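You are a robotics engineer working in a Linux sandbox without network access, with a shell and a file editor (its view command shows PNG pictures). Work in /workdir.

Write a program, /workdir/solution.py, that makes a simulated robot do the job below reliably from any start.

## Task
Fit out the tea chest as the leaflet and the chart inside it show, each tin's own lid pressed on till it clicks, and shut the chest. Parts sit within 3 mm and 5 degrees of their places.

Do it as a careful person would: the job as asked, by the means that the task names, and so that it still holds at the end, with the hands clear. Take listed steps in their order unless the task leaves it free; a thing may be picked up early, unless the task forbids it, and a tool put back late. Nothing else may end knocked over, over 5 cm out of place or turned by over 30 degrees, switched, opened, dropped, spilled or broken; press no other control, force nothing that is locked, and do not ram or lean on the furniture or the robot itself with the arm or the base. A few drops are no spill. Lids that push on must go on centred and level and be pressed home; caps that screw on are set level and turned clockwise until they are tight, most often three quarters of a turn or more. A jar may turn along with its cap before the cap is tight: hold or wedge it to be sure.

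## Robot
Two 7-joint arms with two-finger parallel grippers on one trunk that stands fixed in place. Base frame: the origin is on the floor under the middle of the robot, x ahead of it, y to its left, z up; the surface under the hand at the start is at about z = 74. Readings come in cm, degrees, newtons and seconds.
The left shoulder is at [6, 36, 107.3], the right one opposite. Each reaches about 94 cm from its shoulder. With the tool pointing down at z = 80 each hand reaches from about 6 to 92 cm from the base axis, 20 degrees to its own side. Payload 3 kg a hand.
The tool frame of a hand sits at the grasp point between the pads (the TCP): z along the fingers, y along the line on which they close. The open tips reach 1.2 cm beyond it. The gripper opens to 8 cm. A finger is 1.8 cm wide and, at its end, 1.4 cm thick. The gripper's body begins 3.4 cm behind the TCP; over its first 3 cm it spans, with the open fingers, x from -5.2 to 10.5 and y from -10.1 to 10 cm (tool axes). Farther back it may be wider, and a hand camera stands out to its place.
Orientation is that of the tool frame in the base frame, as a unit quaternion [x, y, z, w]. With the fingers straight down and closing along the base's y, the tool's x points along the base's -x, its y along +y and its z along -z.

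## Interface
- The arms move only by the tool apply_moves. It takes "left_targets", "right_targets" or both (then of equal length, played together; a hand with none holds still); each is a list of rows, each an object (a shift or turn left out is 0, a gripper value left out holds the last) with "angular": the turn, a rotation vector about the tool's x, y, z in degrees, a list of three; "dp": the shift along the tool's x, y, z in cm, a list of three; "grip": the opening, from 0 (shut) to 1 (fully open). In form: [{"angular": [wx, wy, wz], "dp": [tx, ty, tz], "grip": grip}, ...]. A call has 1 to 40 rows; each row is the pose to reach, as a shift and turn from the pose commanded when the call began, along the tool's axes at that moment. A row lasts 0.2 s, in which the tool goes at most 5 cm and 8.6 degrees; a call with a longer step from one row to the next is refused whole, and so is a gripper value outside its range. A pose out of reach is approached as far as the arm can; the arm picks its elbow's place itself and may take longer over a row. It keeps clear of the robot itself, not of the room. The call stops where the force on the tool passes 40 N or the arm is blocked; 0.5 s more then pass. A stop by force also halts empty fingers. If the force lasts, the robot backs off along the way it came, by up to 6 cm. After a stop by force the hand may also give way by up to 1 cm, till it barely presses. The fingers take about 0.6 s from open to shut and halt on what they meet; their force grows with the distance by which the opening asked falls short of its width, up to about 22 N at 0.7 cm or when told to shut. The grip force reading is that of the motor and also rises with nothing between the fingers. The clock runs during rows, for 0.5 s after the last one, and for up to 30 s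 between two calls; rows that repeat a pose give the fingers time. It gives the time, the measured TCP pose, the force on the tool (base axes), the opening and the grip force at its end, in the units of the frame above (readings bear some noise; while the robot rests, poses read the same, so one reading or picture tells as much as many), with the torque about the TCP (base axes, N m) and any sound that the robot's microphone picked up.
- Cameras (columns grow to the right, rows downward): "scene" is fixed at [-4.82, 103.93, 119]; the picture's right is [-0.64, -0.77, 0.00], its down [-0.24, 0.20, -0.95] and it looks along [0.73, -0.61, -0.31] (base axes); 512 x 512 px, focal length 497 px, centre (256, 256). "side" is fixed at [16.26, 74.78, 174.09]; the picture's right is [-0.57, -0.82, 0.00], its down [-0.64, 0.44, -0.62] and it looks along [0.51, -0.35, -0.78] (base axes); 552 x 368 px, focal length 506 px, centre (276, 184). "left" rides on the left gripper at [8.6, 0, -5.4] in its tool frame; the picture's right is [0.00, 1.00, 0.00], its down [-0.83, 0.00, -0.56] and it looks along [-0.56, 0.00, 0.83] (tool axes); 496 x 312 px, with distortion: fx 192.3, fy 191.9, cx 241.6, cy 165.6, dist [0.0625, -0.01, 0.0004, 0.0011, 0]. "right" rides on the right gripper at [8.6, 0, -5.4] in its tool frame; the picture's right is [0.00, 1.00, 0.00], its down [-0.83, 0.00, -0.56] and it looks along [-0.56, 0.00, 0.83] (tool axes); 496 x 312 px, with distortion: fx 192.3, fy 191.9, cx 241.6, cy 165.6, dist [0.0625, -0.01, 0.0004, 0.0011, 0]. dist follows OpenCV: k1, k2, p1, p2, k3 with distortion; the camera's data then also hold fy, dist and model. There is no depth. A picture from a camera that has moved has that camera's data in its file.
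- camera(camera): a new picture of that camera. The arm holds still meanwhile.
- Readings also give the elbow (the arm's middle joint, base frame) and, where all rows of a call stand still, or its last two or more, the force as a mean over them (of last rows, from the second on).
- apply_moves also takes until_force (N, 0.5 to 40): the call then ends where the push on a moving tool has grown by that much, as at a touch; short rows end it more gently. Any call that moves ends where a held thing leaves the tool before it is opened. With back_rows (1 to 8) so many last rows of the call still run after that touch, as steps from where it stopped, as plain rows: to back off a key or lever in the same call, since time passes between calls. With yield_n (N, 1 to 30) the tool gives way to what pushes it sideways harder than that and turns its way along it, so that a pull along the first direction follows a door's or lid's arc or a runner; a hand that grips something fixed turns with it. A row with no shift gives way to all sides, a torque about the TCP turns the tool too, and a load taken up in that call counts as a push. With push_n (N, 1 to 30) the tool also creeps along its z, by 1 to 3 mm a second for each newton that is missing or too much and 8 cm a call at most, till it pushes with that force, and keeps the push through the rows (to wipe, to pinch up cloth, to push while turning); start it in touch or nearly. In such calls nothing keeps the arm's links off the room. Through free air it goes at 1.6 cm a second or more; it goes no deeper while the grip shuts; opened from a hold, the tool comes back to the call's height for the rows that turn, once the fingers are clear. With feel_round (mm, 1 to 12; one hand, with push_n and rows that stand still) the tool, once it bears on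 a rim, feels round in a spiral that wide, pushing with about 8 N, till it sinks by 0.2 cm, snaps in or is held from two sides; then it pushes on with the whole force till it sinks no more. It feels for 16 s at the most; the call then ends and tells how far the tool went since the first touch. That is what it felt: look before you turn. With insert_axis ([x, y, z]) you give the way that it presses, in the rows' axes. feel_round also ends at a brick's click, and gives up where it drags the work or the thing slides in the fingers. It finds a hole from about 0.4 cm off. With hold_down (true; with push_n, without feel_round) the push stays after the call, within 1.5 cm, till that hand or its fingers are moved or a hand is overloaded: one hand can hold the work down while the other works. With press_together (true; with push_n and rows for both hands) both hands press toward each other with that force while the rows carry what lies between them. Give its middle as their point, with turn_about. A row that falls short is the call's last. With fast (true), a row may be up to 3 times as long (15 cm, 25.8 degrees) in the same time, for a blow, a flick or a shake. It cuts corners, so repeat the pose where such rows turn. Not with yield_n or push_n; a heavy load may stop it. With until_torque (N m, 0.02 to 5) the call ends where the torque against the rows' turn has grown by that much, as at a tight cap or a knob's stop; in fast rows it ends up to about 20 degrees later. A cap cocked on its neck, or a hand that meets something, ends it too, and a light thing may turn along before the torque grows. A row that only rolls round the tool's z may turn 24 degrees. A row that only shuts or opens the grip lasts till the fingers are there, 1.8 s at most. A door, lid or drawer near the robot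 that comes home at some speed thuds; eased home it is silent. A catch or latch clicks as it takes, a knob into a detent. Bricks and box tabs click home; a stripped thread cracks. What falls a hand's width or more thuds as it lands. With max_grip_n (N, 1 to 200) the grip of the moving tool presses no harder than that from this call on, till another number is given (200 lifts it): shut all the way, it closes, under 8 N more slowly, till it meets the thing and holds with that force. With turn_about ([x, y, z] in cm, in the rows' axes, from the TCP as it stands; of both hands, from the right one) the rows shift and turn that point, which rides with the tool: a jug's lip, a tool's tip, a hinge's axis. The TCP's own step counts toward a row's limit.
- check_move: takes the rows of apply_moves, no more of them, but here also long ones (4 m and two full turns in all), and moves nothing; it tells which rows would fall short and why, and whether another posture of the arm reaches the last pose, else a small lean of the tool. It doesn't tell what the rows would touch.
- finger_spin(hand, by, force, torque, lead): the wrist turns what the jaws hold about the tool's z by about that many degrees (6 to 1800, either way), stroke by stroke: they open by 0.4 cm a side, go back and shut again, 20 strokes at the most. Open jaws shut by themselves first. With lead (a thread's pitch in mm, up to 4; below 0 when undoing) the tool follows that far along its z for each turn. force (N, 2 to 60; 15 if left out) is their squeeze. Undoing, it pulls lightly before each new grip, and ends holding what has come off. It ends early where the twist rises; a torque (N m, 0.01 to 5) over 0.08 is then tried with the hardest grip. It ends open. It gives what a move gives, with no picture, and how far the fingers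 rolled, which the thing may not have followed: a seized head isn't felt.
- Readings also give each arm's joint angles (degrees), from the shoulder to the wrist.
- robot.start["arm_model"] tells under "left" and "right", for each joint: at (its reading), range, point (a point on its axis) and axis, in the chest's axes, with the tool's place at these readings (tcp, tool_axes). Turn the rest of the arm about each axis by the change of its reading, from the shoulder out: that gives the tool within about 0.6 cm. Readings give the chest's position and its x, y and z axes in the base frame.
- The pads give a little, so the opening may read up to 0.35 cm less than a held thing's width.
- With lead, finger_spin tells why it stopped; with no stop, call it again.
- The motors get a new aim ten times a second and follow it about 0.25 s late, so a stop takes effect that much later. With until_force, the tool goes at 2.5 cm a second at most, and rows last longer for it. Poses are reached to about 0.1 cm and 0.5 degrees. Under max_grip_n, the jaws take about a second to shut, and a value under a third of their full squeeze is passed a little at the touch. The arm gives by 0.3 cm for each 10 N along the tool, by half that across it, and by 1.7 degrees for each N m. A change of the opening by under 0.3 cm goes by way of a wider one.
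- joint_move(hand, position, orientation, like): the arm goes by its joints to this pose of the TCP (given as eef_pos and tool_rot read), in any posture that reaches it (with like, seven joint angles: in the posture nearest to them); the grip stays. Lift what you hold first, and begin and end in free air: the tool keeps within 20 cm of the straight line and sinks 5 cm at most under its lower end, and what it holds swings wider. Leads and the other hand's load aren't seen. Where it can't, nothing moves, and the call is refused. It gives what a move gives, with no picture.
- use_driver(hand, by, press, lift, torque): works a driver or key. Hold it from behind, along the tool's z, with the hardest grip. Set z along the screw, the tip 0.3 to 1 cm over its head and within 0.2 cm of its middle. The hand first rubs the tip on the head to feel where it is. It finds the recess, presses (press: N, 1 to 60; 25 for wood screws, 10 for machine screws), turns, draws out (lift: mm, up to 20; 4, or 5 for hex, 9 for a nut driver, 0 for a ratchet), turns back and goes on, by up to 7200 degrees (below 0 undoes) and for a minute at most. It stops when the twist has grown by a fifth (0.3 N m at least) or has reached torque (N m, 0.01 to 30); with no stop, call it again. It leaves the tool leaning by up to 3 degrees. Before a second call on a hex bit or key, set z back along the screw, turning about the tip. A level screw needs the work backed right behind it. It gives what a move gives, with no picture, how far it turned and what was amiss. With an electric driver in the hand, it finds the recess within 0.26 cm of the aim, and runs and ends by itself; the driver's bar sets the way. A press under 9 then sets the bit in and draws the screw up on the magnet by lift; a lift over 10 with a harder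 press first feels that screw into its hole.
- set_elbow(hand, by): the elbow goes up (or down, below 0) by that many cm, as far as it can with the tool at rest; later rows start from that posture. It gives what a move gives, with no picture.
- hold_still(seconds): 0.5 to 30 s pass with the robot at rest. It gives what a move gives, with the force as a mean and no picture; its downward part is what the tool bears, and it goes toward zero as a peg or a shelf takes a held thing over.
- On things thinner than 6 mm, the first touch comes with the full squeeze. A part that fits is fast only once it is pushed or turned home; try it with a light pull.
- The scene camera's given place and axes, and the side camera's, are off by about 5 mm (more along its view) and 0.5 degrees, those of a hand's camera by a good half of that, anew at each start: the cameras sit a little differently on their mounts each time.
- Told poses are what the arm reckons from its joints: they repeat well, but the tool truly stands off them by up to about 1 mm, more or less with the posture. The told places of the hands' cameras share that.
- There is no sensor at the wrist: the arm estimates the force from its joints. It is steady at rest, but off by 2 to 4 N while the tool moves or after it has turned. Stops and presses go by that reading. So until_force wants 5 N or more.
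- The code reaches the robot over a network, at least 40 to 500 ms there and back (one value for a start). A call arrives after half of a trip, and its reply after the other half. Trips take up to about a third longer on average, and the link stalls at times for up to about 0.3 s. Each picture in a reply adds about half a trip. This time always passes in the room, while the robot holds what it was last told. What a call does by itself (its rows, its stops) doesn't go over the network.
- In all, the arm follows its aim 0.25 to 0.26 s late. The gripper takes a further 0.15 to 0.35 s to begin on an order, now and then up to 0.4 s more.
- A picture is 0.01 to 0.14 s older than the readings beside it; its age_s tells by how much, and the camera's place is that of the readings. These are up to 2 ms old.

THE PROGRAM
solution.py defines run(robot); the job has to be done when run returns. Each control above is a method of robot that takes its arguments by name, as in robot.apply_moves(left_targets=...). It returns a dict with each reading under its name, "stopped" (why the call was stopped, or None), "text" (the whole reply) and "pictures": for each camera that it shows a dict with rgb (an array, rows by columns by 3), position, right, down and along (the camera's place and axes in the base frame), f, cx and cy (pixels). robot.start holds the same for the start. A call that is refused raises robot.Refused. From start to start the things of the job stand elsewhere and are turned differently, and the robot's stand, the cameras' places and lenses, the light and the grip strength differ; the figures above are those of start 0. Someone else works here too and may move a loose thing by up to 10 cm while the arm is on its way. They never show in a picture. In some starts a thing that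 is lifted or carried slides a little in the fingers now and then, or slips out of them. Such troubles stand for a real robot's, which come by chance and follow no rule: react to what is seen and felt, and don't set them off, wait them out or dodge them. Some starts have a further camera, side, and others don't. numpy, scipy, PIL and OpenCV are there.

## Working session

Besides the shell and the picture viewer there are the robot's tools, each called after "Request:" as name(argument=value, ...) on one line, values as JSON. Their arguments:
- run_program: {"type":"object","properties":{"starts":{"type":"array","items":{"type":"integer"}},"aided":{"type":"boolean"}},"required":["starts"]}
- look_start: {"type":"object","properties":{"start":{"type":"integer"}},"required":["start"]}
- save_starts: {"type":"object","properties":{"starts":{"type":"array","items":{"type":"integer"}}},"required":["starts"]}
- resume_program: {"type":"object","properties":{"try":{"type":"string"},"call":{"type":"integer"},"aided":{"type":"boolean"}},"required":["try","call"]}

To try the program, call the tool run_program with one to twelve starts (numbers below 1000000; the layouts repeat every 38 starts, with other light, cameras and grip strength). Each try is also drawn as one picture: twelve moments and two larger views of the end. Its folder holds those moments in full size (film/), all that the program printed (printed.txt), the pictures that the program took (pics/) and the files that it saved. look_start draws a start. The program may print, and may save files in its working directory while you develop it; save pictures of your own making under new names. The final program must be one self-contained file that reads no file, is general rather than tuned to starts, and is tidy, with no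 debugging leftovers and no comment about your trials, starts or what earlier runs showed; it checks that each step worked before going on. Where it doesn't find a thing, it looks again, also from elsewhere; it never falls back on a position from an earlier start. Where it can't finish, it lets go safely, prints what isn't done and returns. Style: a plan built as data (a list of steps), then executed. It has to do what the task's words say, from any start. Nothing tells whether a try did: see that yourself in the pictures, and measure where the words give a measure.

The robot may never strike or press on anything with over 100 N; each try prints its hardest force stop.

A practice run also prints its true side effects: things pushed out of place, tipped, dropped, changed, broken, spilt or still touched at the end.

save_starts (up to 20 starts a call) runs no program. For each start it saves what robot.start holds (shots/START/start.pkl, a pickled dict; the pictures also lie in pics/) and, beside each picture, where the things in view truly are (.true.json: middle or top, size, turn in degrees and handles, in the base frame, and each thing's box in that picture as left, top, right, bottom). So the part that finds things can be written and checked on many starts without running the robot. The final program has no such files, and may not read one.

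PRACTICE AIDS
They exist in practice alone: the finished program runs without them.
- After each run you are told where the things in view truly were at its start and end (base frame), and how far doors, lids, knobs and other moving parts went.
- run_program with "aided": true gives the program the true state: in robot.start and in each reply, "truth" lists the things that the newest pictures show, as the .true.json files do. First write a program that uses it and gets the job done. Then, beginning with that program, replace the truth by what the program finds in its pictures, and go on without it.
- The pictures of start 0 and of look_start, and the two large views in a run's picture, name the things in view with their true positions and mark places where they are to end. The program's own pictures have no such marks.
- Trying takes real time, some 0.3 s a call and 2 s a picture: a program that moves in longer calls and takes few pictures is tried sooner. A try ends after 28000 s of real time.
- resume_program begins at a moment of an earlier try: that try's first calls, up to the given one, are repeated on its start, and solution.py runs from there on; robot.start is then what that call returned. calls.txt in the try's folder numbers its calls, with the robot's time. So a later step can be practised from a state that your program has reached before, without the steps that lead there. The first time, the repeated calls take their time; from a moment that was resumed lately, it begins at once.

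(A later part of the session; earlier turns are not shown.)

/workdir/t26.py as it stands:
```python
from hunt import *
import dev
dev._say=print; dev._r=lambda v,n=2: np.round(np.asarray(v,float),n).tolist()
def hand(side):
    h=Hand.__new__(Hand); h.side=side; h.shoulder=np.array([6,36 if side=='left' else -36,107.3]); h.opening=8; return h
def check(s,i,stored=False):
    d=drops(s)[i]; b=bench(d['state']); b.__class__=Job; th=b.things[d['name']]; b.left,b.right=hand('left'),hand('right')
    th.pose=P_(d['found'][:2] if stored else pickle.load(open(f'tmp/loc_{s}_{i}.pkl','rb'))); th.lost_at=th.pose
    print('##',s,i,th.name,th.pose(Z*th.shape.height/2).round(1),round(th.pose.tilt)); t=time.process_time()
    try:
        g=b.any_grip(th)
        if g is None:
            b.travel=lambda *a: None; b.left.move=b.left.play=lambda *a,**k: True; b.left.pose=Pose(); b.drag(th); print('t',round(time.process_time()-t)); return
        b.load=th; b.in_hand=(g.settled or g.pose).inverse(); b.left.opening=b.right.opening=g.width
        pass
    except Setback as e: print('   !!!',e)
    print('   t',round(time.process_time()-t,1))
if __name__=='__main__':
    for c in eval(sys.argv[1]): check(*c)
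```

```bash
cd /workdir && wc -l src/*.py && cat src/p5_cell.py && cat src/p9_plan.py
```

```text
  315 src/p1_core.py
   79 src/p2_hand.py
  354 src/p3_shapes.py
  169 src/p4_things.py
  300 src/p5_cell.py
  646 src/p6_job.py
   37 src/p9_plan.py
 1900 total
# ------------------------------------------------- the table and what is on it

class Setback(Exception):
    """A step went wrong."""


TABLE_GUESS, TABLE_FRONT = 74.0, 53.0
SURVEY = [tool((62, y, 103), 0, -8) for y in (58, 40, 22, 4)]
LOW_SURVEY = [tool((56, y, 94), 0, 8) for y in (-2, 26, 50, 64)]
CHEST_LOOKS = [tool((-6, -4, 20), 45, 0), tool((-8, 0, 19), 0, -10), tool((-8, 0, 11), 0, 25),
               tool((-5, 5, 16), -45, 5), tool((-5, 3, 14), -90, 0)]
PARKED = tool((35, -19, 105))
CARRY = 8.6     # height over the table of the lowest point of a travelling hand and its load
GUARD = 7       # the push (N) at which a careful move ends


class Bench:
    """What is known of the table, and how the left hand gets about on it."""

    def __init__(self, robot):
        self.left, self.right = Hand(robot, "left"), Hand(robot, "right")
        self.things = parts_list()
        self.chest = self.tray = self.tray_home = None
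        self.angle, self.chart = COVER_OPEN, {}
        self.wanted = self.load = self.in_hand = self.taken_from = self.sighting = None

    @property
    def table(self):
        return TABLE_GUESS if self.chest is None else self.chest.p[2]

    @property
    def cover(self):
        return self.chest * cover_frame(self.angle)

    def held(self):
        return self.left.pose * self.in_hand

    def holding(self):
        return self.left.opening > 0.25

    def room(self, poses, opening, but=()):
        """The least gap between the left hand at these poses, with its load, and anything known."""
        points = self.bulk(opening)
        return gap(np.vstack([pose(points) for pose in poses]),
                   self.bodies(but) + ([] if CHEST_BOX in but else [(self.chest, CHEST_BOX)]))

    def bulk(self, opening):
        """Points all over the left hand and its load, in the tool's frame."""
        return np.vstack([hand_points(opening), *([self.in_hand(self.load.shape.points())] if self.load else [])])

    def bodies(self, but=()):
        """The cover and the things, as solids."""
        return [(self.cover, box) for box in COVER_BOXES] + [
            (thing.pose, thing.shape) for thing in self.things.values()
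            if thing.pose is not None and thing is not self.load and thing not in but]

    def ground(self):
        """What a thing may lie on, as solids."""
        return ([(self.chest, box) for box in (TABLE, *CHEST_PARTS)]
                + [(self.tray, box) for box in (TRAY_BOARD, *RAILS)])

    def travel(self, goal, opening=None):
        """Up, across by the lowest way that is clear of the cover, and down to the goal."""
        hand = self.left
        level = self.table + CARRY - min((self.bulk(8) @ pose.R[2]).min() for pose in (hand.pose, goal))

        def raised(pose, z):
            return pose.moved(Z * max(z - pose.p[2], 0))

        def in_front(pose, x, y):
            return Pose(self.chest(np.clip(self.chest.inverse()(pose.p), (-99, -y, 0), (x, y, 99))), pose.R)

        def room(poses):
            return self.room(poses, max(hand.opening, opening or 0))

        start, end = raised(hand.pose, level), raised(goal, level)
        routes = [[start, end],
                  *([start, in_front(start, x, y), in_front(end, x, y), end] for y in (22, 28) for x in (-4, -9)),
                  [start, raised(start, level + 14), raised(end, level + 14), end]]
        need, rooms = min(1.5, room([start, end]) - 0.1), []
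        for route in routes:
            rooms.append(room([pose for a, b in zip(route, route[1:]) for pose in between(a, b, 2.5)]))
            if rooms[-1] >= need:
                break
        if min(max(rooms), room([goal])) < 0.5: _say("   note tight", _r(rooms), _r(room([goal])))
        if min(max(rooms), room([goal])) < -0.1:
            raise Setback("something is in the left hand's way")
        route = [hand.pose, *routes[int(np.argmax(rooms))], goal]
        route = [b for a, b in zip(route, route[1:]) if len(between(a, b, 0.05)) > 1]
        self.go(*route, opening=opening, step=2.5 if self.load else 4.0)

    def go(self, *goals, **options):
        """A move of the left hand that has to get through, load and all."""
        through = self.left.move(*goals, **options)
        if self.load and not self.holding():
            raise Setback(f"the {self.load.name} has left the hand")
        if not through:
            raise Setback(f"the left hand was {self.left.stopped}")

    def get_clear(self):
        """Lifts the left hand and takes it away from whatever it is near."""
        hand = self.left
        hand.move(hand.pose.moved(Z * 4), step=1)
        pose, route = hand.pose, []
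        while len(route) < 8 and self.room([pose], hand.opening) < 1.5:
            ways = [Z, *(turn(Z, yaw) @ X for yaw in range(0, 360, 45))]
            pose = max((pose.moved(way) for way in ways), key=lambda pose: self.room([pose], hand.opening))
            route.append(pose)
        hand.move(*route)

    def park_right(self):
        """The right hand goes aside, from under the left arm, and then up."""
        aside = self.right.pose.moved((-4, min(2 - self.right.pose.p[1], 0), 0))
        if np.linalg.norm(self.right.pose.p - PARKED.p) > 2 and not self.right.move(aside.moved(Z * 3), PARKED):
            raise Setback(f"the right hand was {self.right.stopped}")

    def fitness(self, pose):
        """From 1.5 for a pose of the left hand that is well clear and in reach, down to 0 for one that barely is."""
        return min(self.room([pose, pose.moved(Z * 4)], 8), self.left.spare_reach(pose) + 1.5, 1.5)

    def look_from(self, poses, opening=8):
        """A picture from the first of the poses that is clear and in reach."""
        self.travel(max(poses, key=self.fitness), None if self.load else opening)
        return self.left.look()

    def sweep(self, poses):
        views = [self.look_from([pose]) for pose in poses if self.fitness(pose) > 0.5]
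        if not views:
            raise Setback("the left hand has no room to look from")
        return views

    # ---- the chest

    def search_chest(self, views):
        template = np.vstack([rectangle(*CHEST_HALF, RIM), rectangle(*LINER_HALF, LINER)])
        guesses = search(views, lambda eye: template, upright(self.table, range(-90, 90, 3)))
        loose = 0.5 if self.chest is None else 0
        return max((fit(views, self.outline, pose, (1, 1, loose, 0, 0, 3), (7, 5, 3, 2))
                    for pose in guesses), key=lambda found: found.support)

    def find_chest(self):
        self.right.move(PARKED, opening=8)
        views = []
        for poses in (SURVEY, [pose.moved((-8, -9, 5)) for pose in SURVEY]):
            for pose in poses:
                self.left.move(pose, opening=8)
                views.append(self.left.look())
            best = self.search_chest(views)
            if best.support > 0.5:
                self.chest = fit(views, self.outline, best.pose, (1, 1, 0.3, 0, 0, 3), (4, 3), calibrate=True).pose
                return views
        raise Setback("the chest is not to be seen")

    def calibrate(self, views):
        """Fits the chest and the left camera's mount to views from all round and to a touch on the chest's floor."""
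        hand, views = self.left, list(views)
        for pose in CHEST_LOOKS:
            views.append(self.look_from([self.chest * pose]))
            self.chest = fit(views, self.outline, self.chest, (1, 1, 0.3, 0, 0, 3), (8, 6, 4, 3), calibrate=True).pose
            self.check_chest(views[-1])
        self.travel(self.chest * tool((-1, 0, RIM + 3)), opening=0.5)
        self.go(self.chest * tool((-1, 0, FLOOR + 2.2)), step=0.5, until_force=GUARD)
        if hand.move(hand.pose.moved(Z * -2), step=0.15, until_force=5):
            raise Setback("the chest's floor is not to be felt")
        self.chest = self.chest.moved(Z * (hand.pose.p[2] - 1.2 - FLOOR - self.table))
        found = fit(views, self.outline, self.chest, (1, 1, 0, 0, 0, 3), (3, 2, 1.5), calibrate=True)
        self.chest = found.pose
        if found.support < 0.65:
            raise Setback("the views of the chest don't agree")
        return views

    def read_chart(self, views):
        items = [thing for thing in self.things.values() if thing.shape in (TIN, JAR, INFUSER)]
        views = [view for view in views if abs(self.chest.inverse()(view.camera.p)[1]) < 16]
        costs = [[unlike(np.vstack([view.colours(self.cover(ring(centre, 0.7, 1, n=12)[:, :3])) for view in views]),
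                         thing.side) for thing in items] for centre in CHART_DISCS.values()]
        cells, chosen = linear_sum_assignment(np.square(costs))
        return {cell: items[k] for cell, k in zip(CHART_DISCS, chosen)}

    def outline(self, eye):
        """The edges of the chest as it is now."""
        edges = [open_chest_outline(self.angle, eye)]
        for name, place in GROOVES.items():
            divider = self.things[name]
            if divider.fitted:
                edges.append(placed(divider.shape.top_edges(), place))
            elif eye[0] > OVERHEAD:
                edges.append(placed(divider.shape.groove_edges(), place))
        return np.vstack(edges)

    def check_chest(self, view):
        """Follows the chest by one picture of the left hand."""
        found = fit([self.unobscured(view)], self.outline, self.chest, (0.5, 0.5, 0.05, 0, 0, 1.5), (5, 3, 2, 1.5))
        if found.support < 0.35:
            raise Setback("the chest is not where it was")
        self.follow_chest(Pose((*found.pose.p[:2], self.table), found.pose.R))

    def follow_chest(self, pose):
        for thing in self.things.values():
            if thing.fitted:
                thing.pose = pose * self.chest.inverse() * thing.pose
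        self.chest = pose

    def unobscured(self, view, but=None):
        """The view without the load and what stands out of the chest."""
        if self.load and self.load is not but:
            view = view.without(self.held()(self.load.shape.points()))
        for thing in self.chart.values():
            if thing.fitted and thing is not but:
                view = view.without(thing.pose(thing.shape.points(RIM - FLOOR + 0.3)))
        return view

    # ---- the loose things

    def surface(self, pose):
        """The height of the table or of the trays, whichever is nearer to this pose."""
        return self.table + (TRAY_TOP if pose.p[2] > self.table + TRAY_TOP / 2 else 0)

    def stand(self, views, thing, guess):
        """Fits a turned thing upright on the table or on a tray."""
        loose = fit(views, thing.shape.outline, guess, (0.6, 0.6, 0.4, 0, 0, 0), (5, 3, 2))
        standing = Pose((*loose.pose.p[:2], self.surface(loose.pose)), guess.R)
        return fit(views, thing.shape.outline, standing, (0.4, 0.4, 0, 0, 0, 0), (3, 2, 1.5))

    def recognise(self, views, things):
        """Shares out what the views show among these turned things. Gives the pose of each that is found."""
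        model = LID if things[0].shape is LID else TIN
        guesses = search(views, lambda eye: model.template(), upright(self.table + TRAY_TOP), count=20)
        options = []
        for guess in guesses:
            near = sorted(views, key=lambda view: np.linalg.norm(view.camera.p - guess.p))[:3]
            if CHEST_BOX.gap(self.chest.inverse()(guess.p + Z)) < 0 or not any(v.sees(guess.p + Z) for v in near):
                continue
            fits = {thing.shape: thing for thing in things}
            fits = {shape: self.stand(near, thing, guess) for shape, thing in fits.items()}
            best = max(fits.values(), key=lambda found: found.support)
            if best.support > 0.42 and best.count > 25:
                costs = [mismatch(near, fits[thing.shape].pose, thing) + 0.3 * (1 - fits[thing.shape].support)
                         for thing in things]
                options.append((best.support, best.pose.p, [fits[thing.shape].pose for thing in things], costs))
        options.sort(key=lambda option: -option[0])
        options = [option for i, option in enumerate(options)
                   if all(np.linalg.norm(option[1] - other[1]) > 4 for other in options[:i])]
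        costs = np.array([option[3] for option in options]).reshape(-1, len(things))
        return {things[k]: options[i][2][k] for i, k in zip(*linear_sum_assignment(np.minimum(costs, 0.45)))
                if costs[i, k] < 0.45}

    def peers(self, thing):
        """The loose turned things that could be taken for this one, itself included."""
        return [other for other in self.things.values() if isinstance(other.shape, Round) and not other.fitted
                and (other.shape is LID) == (thing.shape is LID)]

    def take_stock(self, views):
        for lids in (False, True):
            things = [thing for thing in self.things.values() if isinstance(thing.shape, Round)
                      and not thing.fitted and (thing.shape is LID) == lids]
            found = self.recognise(views, things) if things else {}
            for thing in things:
                if thing in found:
                    thing.pose = found[thing]
                else:
                    thing.lose()

    def find_tray(self, views):
        """Finds the tray. At first sight the dividers are in their holders; later it is sought near its last place."""
        holders = {self.things[name]: Pose((*place, TRAY_TOP)) for name, place in HOLDERS.items()}
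        area = AREA if self.tray is None else self.tray.p[:2] + np.array([[-14], [14]])
        names = [thing.name for thing, holder in holders.items() if self.tray is None
                 or thing.pose is not None and np.linalg.norm(thing.pose.p - self.tray(holder.p)) < 1]
        guesses = search(views, lambda eye: tray_outline(()), upright(self.table, range(-45, 45, 3)), area)
        best = max((fit(views, lambda eye: tray_outline(names, eye), pose, (1, 1, 0, 0, 0, 3), (6, 4, 3, 2))
                    for pose in guesses), key=lambda found: found.support)
        if best.support < 0.4:
            raise Setback("the tray of the dividers is not to be seen")
        if self.tray is None:
            self.tray = self.tray_home = best.pose
            for thing, holder in holders.items():
                thing.pose = self.tray * holder
        self.follow_tray(best.pose)

    def survey(self):
        """Looks over the whole table again and finds what has moved."""
        views = [self.unobscured(view) for view in self.sweep(SURVEY)]
        found = fit(views, self.outline, self.chest, (1, 1, 0, 0, 0, 3), (6, 4, 3, 2))
        if found.support < 0.55:
            found = max(found, self.search_chest(views), key=lambda found: found.support)
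        if found.support < 0.4:
            raise Setback("the chest is not to be seen")
        self.follow_chest(found.pose)
        if not self.load:
            views += self.sweep(LOW_SURVEY)
            self.find_tray(views)
            self.take_stock(views)

    def follow_tray(self, pose):
        """Takes the tray, and all that stands on it, to be at this pose now."""
        for thing in self.things.values():
            if thing.pose is not None and np.all(np.abs(self.tray.inverse()(thing.pose.p)[:2]) < TRAY_HALF):
                thing.pose = pose * self.tray.inverse() * thing.pose
        self.tray = pose
# ------------------------------------------------------------------- the plan

TRIES = 6
PLAN = [
    ("find the chest and the parts, and read the chart", Job.look_round, ()),
    ("have the chest within reach", Job.draw_chest, ()),
    ("draw the tray of dividers within reach", Job.draw_tray, ()),
    ("fit the long divider", Job.fit_divider, ("long divider", tool((-15, -6, 11), 15, 28))),
    *((f"fit the {name}", Job.fit_divider, (name, tool((-7, place.p[1] - 17, 11), 65, 28)))
      for name, place in GROOVES.items() if "short" in name),
    ("push the tray back", Job.return_tray, ()),
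    *((f"fill cell {column + 1} of the {('back', 'front')[row]} row", Job.fit_item, ((row, column),))
      for row, column in CHART_DISCS),
    *((f"press the {tea} lid on", Job.fit_lid, (tea,)) for tea in TEAS),
    ("shut the chest", Job.shut_chest, ()),
]


def run(robot):
    job = Job(robot)
    for done, (task, step, arguments) in enumerate(PLAN):
        for attempt in range(TRIES):
            try:
                if attempt:
                    job.recover(afresh=attempt > 1)
                step(job, *arguments)
                break
            except Setback as trouble:
                print(f"Trying to {task}: {trouble}.")
        else:
            print("Not done:", "; ".join(task for task, _, _ in PLAN[done:]))
            try:
                job.wind_up()
            except Setback as trouble:
                print(f"Trying to wind up: {trouble}.")
            return
    print("The tea chest is fitted out and shut.")
```

```bash
cd /workdir && cat src/p6_job.py
```

```text
# ------------------------------------------------------------------ the steps

ENTRY = RIM - FLOOR
LID_SEAT = 5.2      # height of a lid's lower edge on its tin
HOVER = 3.5         # height of the last look over a grip
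CENTRED = 0.17      # a thing this near the middle of its cell is left alone
REACH_KEPT = 2.0    # the reach that the arm keeps in hand at the knob
HUNTING_LOOKS = [*((heading, tool(Z * 20, 0, -8)) for heading in (-65, 0, 65)), (-20, tool((-8, 0, 14), 0, 12))]
HUNTING_GROUND = [(64, 14), (64, 38), (66, -10), (68, 62), (82, 10), (84, 44)]
MEETING = np.array([55, 13, 24])    # where the hands pass a thing on, with the height over the table


def cell_place(row, column):
    return Pose(((0.5 - row) * CELL, (1.5 - column) * CELL, FLOOR))


def plate_grip(plate):
    return tool((0, plate.offset, plate.height - 0.5), -90, 15)


class Job(Bench):

    def look_round(self):
        self.left.mount = Pose()
        views = self.find_chest()
        chart = self.read_chart(self.calibrate(views))
        views += self.sweep(LOW_SURVEY)
        self.find_tray(views)
        self.take_stock(views)
        self.chart = chart

    def stand_back(self, empty_handed):
        """Gets both hands clear. With empty_handed, what is held is put back where it was taken."""
        if self.load and not self.holding():
            thing, self.load = self.load, None
            if not thing.fitted:
                thing.pose = self.left.pose * self.in_hand
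                thing.lose()
        if self.load and self.load.fitted:
            self.let_go(self.left.opening + 0.8)
        if self.chest:
            self.get_clear()
        self.park_right()
        if self.load and (empty_handed or self.load.lost_at):
            self.put_back()

    def recover(self, afresh):
        self.stand_back(afresh)
        if self.chart:
            self.survey()
        if afresh and self.wanted and not self.wanted.fitted:
            self.wanted.lose()

    def wind_up(self):
        """Leaves unfinished work with empty hands, and the tray where it was."""
        self.stand_back(True)
        if self.tray and np.linalg.norm(self.tray.p - self.tray_home.p) > 3:
            self.return_tray()

    def draw_chest(self):
        """Where the chest stands at the end of the arm's reach, draws it a little nearer by its front wall."""
        hand, grip = self.left, tool((-(CHEST_HALF[0] + LINER_HALF[0]) / 2, 0, RIM - 0.4), -90, 15)
        if hand.spare_reach(self.chest * Pose(Z * FLOOR) * plate_grip(LONG)) > 4:
            return
        self.check_chest(self.look_from([(self.chest * grip).moved(Z * HOVER)], 3.5))
        self.go(self.chest * grip, step=0.5, until_force=GUARD)
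        hand.grip(0)
        drawn = self.chest * Pose(X * -4.5)
        hand.move(drawn * grip, step=0.5)
        hand.grip(3.5)
        self.follow_chest(drawn)
        self.check_chest(self.look_from([self.chest * CHEST_LOOKS[1]]))

    # ---- the tray

    def slide_tray(self, goal):
        """The right hand takes the tray by the rails of its nearest holder."""
        grip = Pose((*HOLDERS["first short divider"], 0)) * tool((0, -2.6, TRAY_TOP + 1.6), 90, 8)
        hand, start = self.right, self.tray * grip
        self.travel(self.chest * tool((-10, 4, 18), -40, 10), opening=8)
        if hand.move(start.moved(Z * 16), start.moved(Z * 3.6), opening=3.3):
            hand.settle(start.moved(Z * 3.2))
            if hand.move(start, step=0.5, until_force=GUARD):
                hand.grip(0)
                if abs(hand.opening - RAILS_WIDTH) < 0.4:
                    hand.move(hand.pose.moved(Z * 0.03), goal * grip, step=0.8)
                    self.follow_tray(Pose.flat(*(hand.pose * grip.inverse()).p[:2], self.table, goal.yaw))
                hand.grip(3.3)
        hand.move(hand.pose.moved(Z * 4), hand.pose.moved(Z * 16), PARKED)
        view = self.look_from([self.tray * tool((-5, y, z), -25, 0) for y, z in ((6, 20), (2, 20), (6, 26))])
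        found = fit([view], lambda eye: tray_outline(()), self.tray, (1, 1, 0, 0, 0, 3), (10, 6, 3, 2))
        self.follow_tray(found.pose)
        if found.support < 0.5 or np.linalg.norm(self.tray.p - goal.p) > 1.5:
            raise Setback("the tray is not where it should be")

    def draw_tray(self):
        """Draws it just so far that the left hand reaches each divider and keeps clear of the chest."""
        plates = [thing for thing in self.things.values() if isinstance(thing.shape, Plate)]
        grips = [plate.pose * plate_grip(plate.shape) for plate in plates if not plate.fitted]
        loose = [thing for thing in self.things.values() if not thing.fitted]

        def merit(place):
            poses = [grip.moved(place.p - self.tray.p + Z * z) for grip in grips for z in (0, 4, 8)]
            return (min(*map(self.left.spare_reach, poses[::3]), self.room(poses, 2.8, loose) - 0.5, 1.2)
                    - 0.01 * np.linalg.norm(place.p - self.tray_home.p))

        self.slide_tray(max((self.tray_home.moved((-x, -y, 0)) for x in range(6, 16) for y in range(8)), key=merit))

    def return_tray(self):
        self.slide_tray(self.tray_home)

    # ---- picking up and putting down

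    def pick(self, thing, grip, lift=2.0):
        """Goes down from over the grip, shuts and lifts."""
        hand = self.left
        self.go(grip, step=0.5, until_force=GUARD)
        held = hand.pose.inverse() * thing.pose
        self.seize(thing, held.moved(-Y * held(Z * thing.shape.height)[1]), 2 * thing.shape.radius, 0.6)
        self.go(hand.pose.moved(Z * lift), step=0.7)

    def seize(self, thing, in_hand, width, slack):
        """Shuts the left hand on a thing of that width."""
        hand, opening = self.left, self.left.opening
        hand.grip(0)
        if not self.holding() or abs(hand.opening - width) > slack:
            hand.grip(opening)
            raise Setback(f"the fingers missed the {thing.name}")
        self.load, self.in_hand, self.taken_from = thing, in_hand, hand.pose * in_hand

    def put_back(self):
        """Sets the load down where it was taken, feeling from side to side for a holder."""
        hand, goal = self.left, self.taken_from * self.in_hand.inverse()
        self.travel(goal.moved(Z * 3))
        hand.settle(goal.moved(Z * 2))
        feeling = [goal.moved(Z * z + goal.R[:, 1] * 0.2 * (-1) ** k) for k, z in enumerate(np.arange(1.5, 0.6, -0.15))]
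        hand.move(*feeling, goal.moved(Z * 0.5), goal.moved(Z * -0.3), step=0.15, until_force=GUARD + 3)
        self.let_go(hand.opening + 1.6)
        self.go(hand.pose.moved(Z * 3), step=1.2)

    def bring(self, place, shift=0):
        """The pose of the hand that holds its load at a place in the chest, or so far from it."""
        return self.chest * place.moved(shift) * self.in_hand.inverse()

    def height_over(self, place):
        return self.held().p[2] - self.table - place.p[2]

    def check_load(self, views):
        """Finds how the load sits in the fingers. Gives the angle by which it has swung between them."""
        held, shape, hand = self.in_hand, self.load.shape, self.left

        def outline(eye):
            return placed(shape.outline(held.inverse()(eye)), held)

        guesses = [hand.pose.nudged((0, 0, slid, 0, swung, 0)) for slid in (0, 0.5) for swung in (0, -4, 4, -9, 9)]
        best = max((fit(views, outline, guess, (0.3, 0.05, 0.3, 0.7, 3, 0.7), (5, 3, 2)) for guess in guesses),
                   key=lambda found: found.count)
        found = fit(views, outline, best.pose, (0.3, 0.05, 0.3, 0.7, 3, 0.7), (2, 1.5))
        if found.support < 0.45:
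            raise Setback(f"the {self.load.name} is not to be seen in the fingers")
        change = hand.pose.inverse() * found.pose
        _say("   in hand", _r(change.p), _r(change.spin(), 1), round(found.support, 2), found.count)
        trust = 1 if len(views) > 1 or np.linalg.norm(change.p) > 0.4 or np.linalg.norm(change.spin()) > 2.5 else 0.5
        self.in_hand = Pose().nudged(trust * np.r_[change.p, change.spin()]) * held
        return change.spin()[1]

    def let_go(self, opening):
        self.load.pose, self.load = self.held(), None
        self.left.grip(opening)

    # ---- things that have fallen or strayed

    def look_over(self, spot):
        """Views of a spot on the table from all round, which know what may hide a thing there."""
        nearer, views = unit((self.left.shoulder - spot) * (1, 1, 0)), []
        known = self.ground() + self.bodies([thing for thing in self.things.values() if thing.lost_at])
        for heading, look in HUNTING_LOOKS:
            poses = [Pose.flat(*(spot + k * nearer), heading) * look.nudged((0, 0, 0, 0, -k, 0))
                     for k in range(0, 19, 3)]
            if max(map(self.fitness, poses)) > 0.5:
                views.append(self.look_from(poses).beyond(known))
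        return views

    def hunt(self, thing):
        """Looks for a thing, however it lies: first where it was last, then all over the table."""
        likely = 0.45 if isinstance(thing.shape, Plate) else 0.28
        before, middle, best = thing.lost_at, Z * thing.shape.height / 2, (likely, None)
        thing.lose()
        for spot in [pose(middle) for pose in dict.fromkeys([thing.lost_at, before]) if pose] + HUNTING_GROUND:
            for _ in range(3):
                spot = np.array([*spot[:2], self.table])
                views = self.look_over(spot)
                if len(views) < 2:
                    break
                pose, merit = locate(views, thing, spot)
                _say("   hunt", thing.name, _r(spot, 0), _r(pose(middle), 1), round(pose.tilt), round(pose.yaw), round(merit, 2))
                if merit < likely - 0.06 or self.left.spare_reach(tool(pose(middle), 0, 20)) < -3:
                    break
                if np.linalg.norm((pose(middle) - spot)[:2]) < 6:
                    best = max(best, (merit, pose), key=lambda find: find[0])
                    break
                spot = pose(middle)
            if best[0] > likely + 0.12:
                break
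        thing.pose = best[1]
        if thing.pose is None:
            raise Setback(f"the {thing.name} is not to be seen")

    def fetch(self, thing):
        """Sees to it that the thing is known to stand upright, on the table or a tray."""
        self.wanted = thing
        if thing.pose is not None and not thing.lost_at:
            return
        self.hunt(thing)
        pose = thing.pose
        outside = pose.p[2] < self.table + TRAY_TOP + 0.4 and CHEST_BOX.gap(self.chest.inverse()(pose.p)) > 0
        crosswise = isinstance(thing.shape, Plate) and abs(wrap(pose.yaw, 180)) > 20
        if pose.tilt < 4 and outside and not crosswise:
            thing.pose, thing.lost_at = Pose.flat(*pose(Z)[:2], self.surface(pose), wrap(pose.yaw, 180)), None
        else:
            self.set_up(thing)

    def space(self, hand, pose, opening, thing):
        """The room that a hand has at a pose low over the table, with a thing between its fingers."""
        points = pose(hand_points(opening))
        return min(gap(points, self.bodies([thing])), gap(points + Z * 0.35, self.ground()), hand.spare_reach(pose))

    def grips_at(self, thing, pose, grips):
        """Those of the grips for which the left hand has room on a thing at this pose, each with its merit."""
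        for grip in grips:
            goal = pose * grip.pose
            if goal.tilt < 135:
                continue
            space = min(self.space(self.left, goal * Pose(Z * z), grip.width + 1.4, thing) for z in (0, -3))
            least = min(space, thing.shape.gap(grip.pose(BODY_POINTS)).min(), 0.4)
            handy = grip.pose.tilt > 145 and not (thing.faces() and abs(grip.pose.heading + 10) > 80)
            if least > 0:
                yield (least + 0.03 * min(space, 1.5) + 0.2 * handy - 0.004 * grip.askew - 0.003 * (180 - goal.tilt)
                       - 0.01 * abs(grip.pose.p[1]) - 0.0002 * abs(goal.heading + 20)), grip

    def any_grip(self, thing):
        """The best way for the left hand to take a thing as it lies, or None if there is no room for any."""
        for _, grip in sorted(self.grips_at(thing, thing.pose, thing.shape.grips()), key=lambda option: -option[0]):
            if grip.pose.tilt > 145 or self.meeting(thing.shape, grip.settled or grip.pose, grip.width):
                _say("   any grip", _r(grip.pose.p), round(grip.pose.tilt), grip.askew, round((thing.pose * grip.pose).heading), round((thing.pose * grip.pose).tilt), _)
                return grip
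        return None

    def drag(self, thing):
        """The shut fingertips draw a thing to where the hand has room to take it."""
        hand, points = self.left, thing.pose(thing.shape.points())
        walls, grips = self.bodies([thing]) + self.ground(), thing.shape.grips()[::3]
        top = Pose((*points.mean(0)[:2], points[:, 2].max() + 1.2))
        start = max((top * tool(Z * 0, yaw, pitch) for yaw in range(-90, 91, 15) for pitch in (0, 10, 20)),
                    key=lambda pose: min(self.space(hand, pose, 0, thing), 1.0) + 0.01 * pose.tilt)

        def merit(way):
            room = min(min(gap(points + way * share + Z * 0.4, walls), hand.spare_reach(start.moved(way * share)))
                       for share in (0.3, 0.6, 1))
            if room < -0.1 or (top.p + way)[0] < min(top.p[0], TABLE_FRONT + 5):
                return -2 + min(room, 0)
            return max((merit for merit, _ in self.grips_at(thing, thing.pose.moved(way), grips)), default=-1)

        way = max((turn(Z, yaw) @ X * length for length in (2.5, 5) for yaw in range(0, 360, 45)), key=merit)
        _say("   note drag", _r(way), start.heading, start.tilt, merit(way))
        self.travel(start.moved(Z * 1), 0)
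        hand.play([{}] * 12, push_n=6)
        hand.move(hand.pose.moved(way), step=0.3, push_n=6)
        thing.pose = thing.pose.moved(way)

    def free_place(self, hand, thing, grip):
        """A place on the tray where that hand can stand the thing up, with its front to the robot if that is known."""
        others = self.bodies([thing]) + [(self.tray, box) for box in RAILS]
        places = [self.tray * Pose.flat(x, y, TRAY_TOP) for x in np.arange(-11.6, 0, 1.43)
                  for y in (range(-2, 3, 2) if thing.shape is LONG else np.arange(-9.2, 10, 2.3))]
        rooms = {place: min(gap(place(thing.shape.points()), others), 1.5)
                 - 0.01 * np.linalg.norm(place.p - self.tray.p) for place in places}

        def merit(place, yaw):
            space = self.space(hand, place * Pose.flat(0, 0, 0, yaw) * grip, hand.opening + 1, thing)
            return min(space, rooms[place], 0.6) + 0.1 * rooms[place] - (0.003 if thing.faces() else 0.0001) * abs(yaw)

        yaws = range(-180, 180, 180 if isinstance(thing.shape, Plate) else 15)
        place, yaw = max(itertools.product(sorted(places, key=rooms.get)[-6:], yaws),
                         key=lambda option: merit(*option))
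        _say("   place", _r(self.tray.inverse()(place.p)), yaw, merit(place, yaw))
< truncated lines 287-347 >
...     self.go(hand.pose.moved(Z * 3), step=0.7)
        if grip.pose.tilt > 145:
            grip = held.inverse()
            place = self.free_place(hand, thing, grip)
            self.travel((place * grip).moved(Z * 3))
        else:
            second, pose = self.meeting(thing.shape, grip.settled or grip.pose, grip.width)
            self.hand_over(second, pose)
            hand, grip = self.right, second.pose
            place = self.free_place(hand, thing, grip)
            over = (place * grip).moved(Z * 3)
            hand.move(Pose(hand.pose.p, over.R), over.moved(Z * 9), over, step=2.5)
        hand.feel((place * grip).moved(Z * -1), 1.6)
        thing.pose, self.load = hand.pose * grip.inverse(), None
        stands = hand.opening > 0.25 and np.linalg.norm(thing.pose.p - place.p) < 1.2
        hand.grip(hand.opening + 1.2)
        hand.move(hand.pose.moved(Z * 3), step=0.6)
        hand.move(hand.pose.moved(Z * 8))
        self.park_right()
        if not stands:
            thing.lose()
            raise Setback(f"the {thing.name} was not stood up")
        thing.pose, thing.lost_at = Pose.flat(*place.p, self.tray.yaw), None

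    # ---- the dividers

    def take_divider(self, thing):
        plate = thing.shape

        def outline(eye):
            return plate.outline(eye, RAIL_HEIGHT)

        self.fetch(thing)
        views = [self.look_from([thing.pose * tool((-4, y, z), -40, 10) for y, z in ((4, 12), (1, 12), (4, 18))])]
        thing.pose = fit(views, outline, thing.pose, (0.2, 0.6, 0, 0, 0, 1), (6, 4, 2, 1.5)).pose
        views.append(self.look_from([(thing.pose * plate_grip(plate)).moved(Z * HOVER)], 2.8))
        found = fit(views, outline, thing.pose, (0.2, 0.3, 0, 0, 0, 1), (4, 2, 1.5))
        if found.support < 0.5:
            thing.lose()
            raise Setback(f"the {thing.name} is not where it was")
        thing.pose = found.pose
        self.go((thing.pose * plate_grip(plate)).moved(Z * 2.4), step=1.2)
        self.pick(thing, thing.pose * plate_grip(plate))

    def watch_divider(self):
        """Both cameras find the chest and the divider. Gives the angle by which that has swung."""
        views = [self.left.look(), self.right.look()]
        self.check_chest(views[0])
        fit([self.unobscured(views[1])], self.outline, self.chest, (0,) * 6, (10, 6, 4, 2, 1.5), calibrate=True)
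        return self.check_load(views)

    def start_divider(self, place, feel):
        """The near corner goes into its groove and up to the groove's end; then the far one is lowered.
        Each feels so far to either side for its groove. Tells whether both are in."""
        hand, length = self.left, self.load.shape.length
        corner = Pose(Y * length / 2)

        def slanted(ahead, height, rise, near=0.0, far=0.0):
            slant = turn(Z, np.degrees((far - near) / length)) @ turn(X, -np.degrees(rise / length))
            return self.bring(place * corner * Pose((near, ahead, ENTRY + height), slant) * corner.inverse())

        self.watch_divider()
        self.go(slanted(-0.15, 0.3, 1.1), step=0.7)
        hand.settle(slanted(-0.15, 0.3, 1.1))
        way = [(-0.15, -0.2, 1.1), (-0.15, -0.3, 1.1, feel), (-0.15, -0.4, 1.1, -feel), (-0.15, -0.5, 1.1),
               (0.2, -0.55, 1.1), (0.2, -0.6, 1.1), (0.2, -0.65, 0.45), (0.2, -0.65, 0.3, 0, feel),
               (0.2, -0.65, 0.15, 0, -feel), (0.2, -0.7, 0), (0.1, -1.1, 0)]
        hand.move(*itertools.starmap(slanted, way), step=0.15, until_force=14)
        swung = self.watch_divider()
        return abs(np.radians(swung)) * length < 0.7 and self.height_over(place) < ENTRY - 0.6

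    def fit_divider(self, name, watch):
        thing, place, hand = self.things[name], GROOVES[name], self.left
        if thing.fitted:
            return
        if not self.load:
            self.take_divider(thing)
        self.travel(self.bring(place.moved((-1, 0, ENTRY + 0.9))))
        self.right.move((self.chest * watch).moved((-4, -15, 3)), self.chest * watch,
                        opening=0 if thing.shape is LONG else 8)
        for feel in (0, 0.2, 0.3):
            if self.start_divider(place, feel):
                break
            _say("   note missed")
            self.go(hand.pose.moved(Z * 2), step=0.7)
        else:
            raise Setback(f"the {name} missed its grooves")
        hand.move(hand.pose.moved(Z * -(self.height_over(place) + 0.8)), step=0.25, until_force=18)
        if self.height_over(place) > 0.25:
            raise Setback(f"the {name} stuck in its grooves")
        self.let_go(2.2)
        thing.pose, thing.fitted = self.chest * place, True
        self.go(hand.pose.moved(Z * 2.5), hand.pose.moved(Z * 5 - self.chest.R[:, 0] * 2), step=1.5)
        self.park_right()

    # ---- tins, jar, infuser and lids

    def spot(self, view, thing):
        """Follows a turned thing by a close view."""
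        found = self.stand([view], thing, thing.pose)
        costs = {other: mismatch([view], found.pose, other) for other in self.peers(thing)}
        if found.support < 0.5 or costs[thing] > min(costs.values()) + 0.1:
            raise Setback(f"the {thing.name} is not where it was")
        thing.pose = found.pose

    def find_label(self, thing):
        """Looks at a thing from several sides, till two views agree on how it is turned."""
        yaws, front = [], Pose.flat(*thing.pose.p)
        for side in (-40, 40, -70, 70, -15, 15, -100, 100):
            poses = [front * tool((0, 0, thing.shape.height + HOVER + up), side, 12) for up in (0, 3)]
            if max(map(self.fitness, poses)) < 0.7:
                continue
            view = self.look_from(poses)
            self.spot(view, thing)
            yaw = label_yaw(view, thing)
            _say("   label", yaw)
            if yaw is not None:
                yaw = yaws[0] + wrap(yaw - yaws[0]) if yaws else yaw
                agreeing = [other for other in yaws if abs(other - yaw) < 3.5]
                yaws.append(yaw)
                if agreeing:
                    yaws = [yaw, *agreeing]
                    break
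        if not yaws:
            raise Setback(f"the label of the {thing.name} is not to be seen")
        thing.pose = Pose.flat(*thing.pose.p, np.median(yaws))

    def check_label(self, view):
        """Follows a load that has turned between the fingers."""
        turned, likeness = label_turn(self.load.shape, self.sighting, (view, self.held()))
        _say("   held label", turned, likeness)
        if likeness < 0.5 or abs(turned) > 15:
            raise Setback(f"the {self.load.name} has turned in the fingers")
        if abs(turned) > 1:
            self.in_hand = self.in_hand * Pose.flat(0, 0, 0, turned)

    def choose_grip(self, thing, place, way):
        """The grip, in the thing's frame, that leaves the most room at both ends, and the room for taking it."""
        shape = thing.shape
        depth = -0.25 if shape is LID else min(shape.height + FLOOR - RIM - 1.55, 0.6)

        def room(poses, opening):
            return min(self.room(poses, 2 * shape.radius + opening, but=(thing, *([CHEST_BOX] if opening < 1 else []))),
                       *(self.left.spare_reach(pose) for pose in poses))

        def taking(grip):
            return room([thing.pose * grip], 1.6)

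        def putting(grip):
            return room([self.chest * place.moved(shift) * grip for shift in way], 0.7)

        def merit(grip):
            rooms = [putting(grip), *([taking(grip)] if thing.label else [])]
            return min(*rooms, 0.8) + 0.02 * min(rooms) - 0.002 * abs(grip.tilt - 168)

        grip = max((tool(Z * (shape.height - depth), yaw, pitch) for yaw in range(-55, 56, 5) for pitch in (8, 12, 16)),
                   key=merit)
        if not thing.label:
            headings = sorted(range(-90, 91, 10), key=lambda heading: abs(heading + 10))
            thing.pose = Pose.flat(*thing.pose.p, 0)
            yaw = max((heading - grip.heading for heading in headings),
                      key=lambda yaw: min(taking(Pose.flat(0, 0, 0, yaw) * grip), 0.8 if shape is not LID else 0.2))
            thing.pose = Pose.flat(*thing.pose.p, yaw)
        _say("   grip", grip.heading, 180 - grip.tilt, taking(grip), putting(grip))
        return grip, taking(grip)

    def take_round(self, thing, place, way):
        self.fetch(thing)
        for moves_left in (2, 1, 0):
            if thing.label:
                self.find_label(thing)
            grip, room = self.choose_grip(thing, place, way)
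            if room > 0.05 and abs((thing.pose * grip).heading) < 110 or not moves_left:
                break
            self.set_up(thing)
        view = self.look_from([(thing.pose * grip).moved(Z * HOVER)], 2 * thing.shape.radius + 1.6)
        self.spot(view, thing)
        self.sighting = view, thing.pose
        self.go((thing.pose * grip).moved(Z * 2.4), step=1.2)
        self.pick(thing, thing.pose * grip)

    def set_down(self, place):
        """Lowers the load, which is in its cell already, to the floor and lets go."""
        self.left.settle(self.bring(place, Z * 0.25))
        self.left.move(self.bring(place, Z * -0.4), step=0.15, until_force=5)
        thing = self.load
        self.let_go(2 * thing.shape.radius + 0.7)
        thing.pose, thing.fitted = Pose.flat(*thing.pose.p, thing.pose.yaw), True
        self.go(self.left.pose.moved(Z * 2.0), step=0.5)

    def centre(self, thing, place):
        """Looks where a thing stands in its cell, and shifts it till it is in the middle."""
        grip, hidden = self.in_hand.inverse(), 0 if thing.shape is LID else ENTRY
        for shifts_left in (2, 1, 0):
            view = self.look_from([self.bring(place, (-2, 0, 4.5))], 2 * thing.shape.radius + 0.7)
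            self.check_chest(view)
            thing.pose.p[2] = self.table + place.p[2]
            guesses = [thing.pose, *(thing.pose.moved(turn(Z, yaw) @ X * 0.35) for yaw in range(0, 360, 60))]
            found = max((fit([view], lambda eye: thing.shape.outline(eye, hidden), guess, (0.3, 0.3, 0, 0, 0, 0),
                             (4, 3, 2, 1.5)) for guess in guesses), key=lambda found: found.count)
            if found.support < 0.4:
                raise Setback(f"the {thing.name} does not stand where it was put")
            thing.pose = found.pose
            off = (self.chest * place).inverse()(thing.pose.p)[:2]
            _say("   off", thing.name, _r(off))
            if np.linalg.norm(off) < CENTRED or not shifts_left:
                break
            self.go((thing.pose * grip).moved(Z * 2.2), step=1.2)
            self.pick(thing, thing.pose * grip, 0.25)
            self.set_down(place)
            raise Setback(f"the {thing.name} is not in the middle of its cell")

    def insert(self, thing, place):
        way = [(-3, 0, CARRY - FLOOR), Z * (ENTRY + 0.6), Z * 2, Z * 0]
        if not self.load:
            self.take_round(thing, place, way)
        view = self.look_from([self.bring(place, way[0])])
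        self.check_chest(view)
        self.check_load([view])
        if thing.label:
            self.check_label(view)
        self.go(self.bring(place, way[1]), step=1.2)
        self.left.move(self.bring(place, Z * 0.3), step=0.5, until_force=GUARD)
        if self.height_over(place) > 0.6:
            raise Setback(f"the {thing.name} missed its cell")
        self.set_down(place)

    def fit_item(self, cell):
        thing, place = self.chart[cell], cell_place(*cell)
        if not thing.fitted:
            self.insert(thing, place)
        self.centre(thing, place)

    def press_on(self, lid, tin, home):
        hand, way = self.left, [(-2.5, 0, 6), Z * 1.6, Z * 0]
        if not self.load:
            self.take_round(lid, home, way)
        view = self.look_from([self.bring(home, way[0])])
        self.check_chest(view)
        self.check_load([view])
        tin.pose = fit([view.without(self.held()(LID.points()))], lambda eye: TIN.outline(eye, ENTRY), tin.pose,
                       (0.2, 0.2, 0, 0, 0, 0), (3, 2, 1.5)).pose
        off = self.chest.inverse()(tin.pose.p + Z * LID_SEAT) - home.p
        place = home.moved(off * (1 - 0.08 / max(np.linalg.norm(off), 0.08)))
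        self.go(self.bring(place, way[1]), step=1.2)
        hand.settle(self.bring(place, way[1]))
        hand.move(self.bring(place, Z * -0.8), step=0.2, until_force=GUARD)
        if not hand.clicked():
            hand.play([{}], push_n=15, feel_round=4, insert_axis=(-Z @ hand.pose.R).tolist())
        if not hand.clicked():
            raise Setback(f"the {lid.name} did not click")
        seated = Pose((*self.held().p[:2], self.table + home.p[2]), self.chest.R)
        lid.fitted, self.in_hand = True, hand.pose.inverse() * seated
        self.go(hand.pose.moved(Z * 0.3), step=0.3)
        self.set_down(home)

    def fit_lid(self, tea):
        tin, lid = self.things[f"{tea} tin"], self.things[f"{tea} lid"]
        home = cell_place(*next(cell for cell, thing in self.chart.items() if thing is tin)).moved(Z * LID_SEAT)
        if not lid.fitted:
            self.press_on(lid, tin, home)
        self.centre(lid, home)
        tin.pose = lid.pose.moved(Z * -LID_SEAT)

    # ---- the cover

    def find_cover(self):
        """Sees how far the cover stands open."""
        views = self.sweep([self.chest * tool((-12, y, 17), -3 * y, 22) for y in (8, -8)])
        fits = [fit(views, cover_outline, self.chest * cover_frame(angle), (0.2, 0.2, 0, 0, 2, 0))
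                for angle in range(0, 110, 3)]
        best = max(fits, key=lambda found: found.support)
        self.angle = (self.chest.inverse() * best.pose).spin()[1]
        _say("   cover", self.angle, best.support)

    def shut_chest(self):
        """Takes the cover by its knob and eases it home. The knob creeps towards the fingertips on the way."""
        hand = self.left

        def grip(angle):
            knob = cover_frame(angle)(KNOB - (0.45, 0, 0.5))
            poses = [self.chest * tool(knob, 0, pitch)
                     for pitch in np.linspace(np.interp(angle, (0, COVER_OPEN), (40, 20)), 40, 21)]
            return max(poses, key=lambda pose: min(hand.spare_reach(pose), REACH_KEPT))

        self.check_chest(self.look_from([self.chest * tool((-3, 0, 19), 0, 10)], 4))
        self.travel(grip(self.angle).moved(Z * 3))
        self.go(grip(self.angle), step=0.5, until_force=GUARD)
        hand.grip(0)
        if abs(hand.opening - KNOB_WIDTH) < 0.5 and hand.move(*map(grip, np.arange(self.angle, 8, -2.5))):
            for angles in np.arange(8, -2, -0.25).reshape(-1, 5):
                if hand.force[2] > GUARD or not hand.move(*map(grip, angles)):
                    break
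        hand.grip(4)
        self.go(hand.pose.nudged((0, 0, -5, 0, 0, 0)), step=1.5)
        self.angle = 0
        self.find_cover()
        if self.angle > 1.5:
            raise Setback("the cover is not down")
```

```bash
cd /workdir && cat t33.py && cat ed.py && cat mk.py && cat tmp/tail_slip.py | head -80
```

```text
from hunt import *
import dev
dev._say=lambda *a: None; dev._r=lambda *a: 0
from t26 import hand
dev._say=lambda *a: None
for run in ('023_start9','023_start13','023_start6'):
    S=pickle.load(open(f'runs/{run}/states.pkl','rb')); out=[]
    for step in range(8,22):
        st=S[step]; b=bench(st); b.__class__=Job; b.left=hand('left'); b.chart={k:b.things[v] for k,v in st['chart'].items()}
        a=PLAN[step][2][0]
        if step<16: th,place,way=b.chart[a],cell_place(*a),[(-3,0,CARRY-FLOOR),Z*(ENTRY+.6),Z*2,Z*0]
        else:
            th=b.things[a+' lid']; place=cell_place(*next(c for c,t in b.chart.items() if t.name==a+' tin')).moved(Z*LID_SEAT); way=[(-2.5,0,6),Z*1.6,Z*0]
        grip,_=b.choose_grip(th,place,way); b.left.pose=(th.pose*grip).moved(Z*2); b.left.opening=2*th.shape.radius; b.load=th; b.in_hand=grip.inverse()
        def go(*route,**k):
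            L=sum(np.linalg.norm(q.p-p.p) for p,q in zip((b.left.pose,*route),route)); out.append(f"{max((p*b.in_hand).p[2] for p in route)-74:.0f}/{L:.0f}")
        b.go=go; b.travel(b.bring(place,way[0]))
    print(run,*out)
def sub(p,a,b,end=None):
    p=p if '/' in p or p.endswith('.py') else __import__('glob').glob(f'/workdir/src/{p}_*.py')[0]
    s=open(p).read()
    if end is None:
        assert s.count(a)==1,(p,a,s.count(a)); s=s.replace(a,b)
    else:
        i=s.index(a); j=s.index(end,i) if end else len(s); s=s[:i]+b+s[j:]
    open(p,'w').write(s)
# mk.py [final] [resume=TRY:STEP] [stop=STEP] [tail=FILE]
import glob,sys,pickle
o=dict(a.split('=') if '=' in a else (a,1) for a in sys.argv[1:])
s='\n\n'.join(open(f).read() for f in sorted(glob.glob('/workdir/src/p*.py')))
if 'final' not in o:
    r=None
    if 'resume' in o:
        t,i=o['resume'].split(':'); st=pickle.load(open(glob.glob(f'/workdir/runs/{t}/**/states.pkl',recursive=True)[0],'rb'))[int(i)]
        r=(int(i),pickle.dumps(st)); print('resume at call',st['call'])
    if 'tail' in o: s+='\n\n'+open(o['tail']).read()
    s+=f"\n\n_RESUME={r!r}\n_STOP={o.get('stop')}\n"+open('/workdir/tracing.py').read()
if 'final' in o: s=''.join(l for l in s.splitlines(True) if '_say(' not in l)
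open('/workdir/solution.py','w').write(s); compile(s,'s','exec')
import zlib as _zlib
_dropped = {}
_travel = Bench.travel
def _staged_travel(job, goal, opening=None):
    thing = job.load
    if thing is None or thing.lost_at or thing.fitted or _dropped.get(thing.name) or not any(k in thing.name for k in _DROP):
        return _travel(job, goal, opening)
    _dropped[thing.name] = 1
    rng = np.random.default_rng(_zlib.crc32(thing.name.encode()) + int(job.chest.p[0] * 10) + _SEED)
    old = Hand.play
    def play(self, rows, **o):
        Hand.play = old
        k = int(rng.integers(_FIRST, len(rows)))
        rows = [dict(r, grip=min(1, (self.opening + 0.8) / 8)) if i >= k - 1 else r for i, r in enumerate(rows[:k + 3])]
        _say("   note staged drop", thing.name, k); old(self, rows, **o); old(self, [{"grip": 0}]); self.stopped = "staged"
        return False
    Hand.play = play
    try: return _travel(job, goal, opening)
    finally: Hand.play = old
Bench.travel = _staged_travel
def run(robot):
    job = Job(robot)
    for done, (task, step, arguments) in enumerate(PLAN):
        for attempt in range(TRIES):
            try:
                if attempt:
                    job.recover(afresh=attempt > 1)
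                step(job, *arguments)
                break
            except Setback as trouble:
                if "has left the hand" not in str(trouble): print(f"{task}: {trouble}.")
        else:
            print("FAILED", task)
            return
            try: job.stand_back(True)
            except Setback as trouble: print(trouble); return
```

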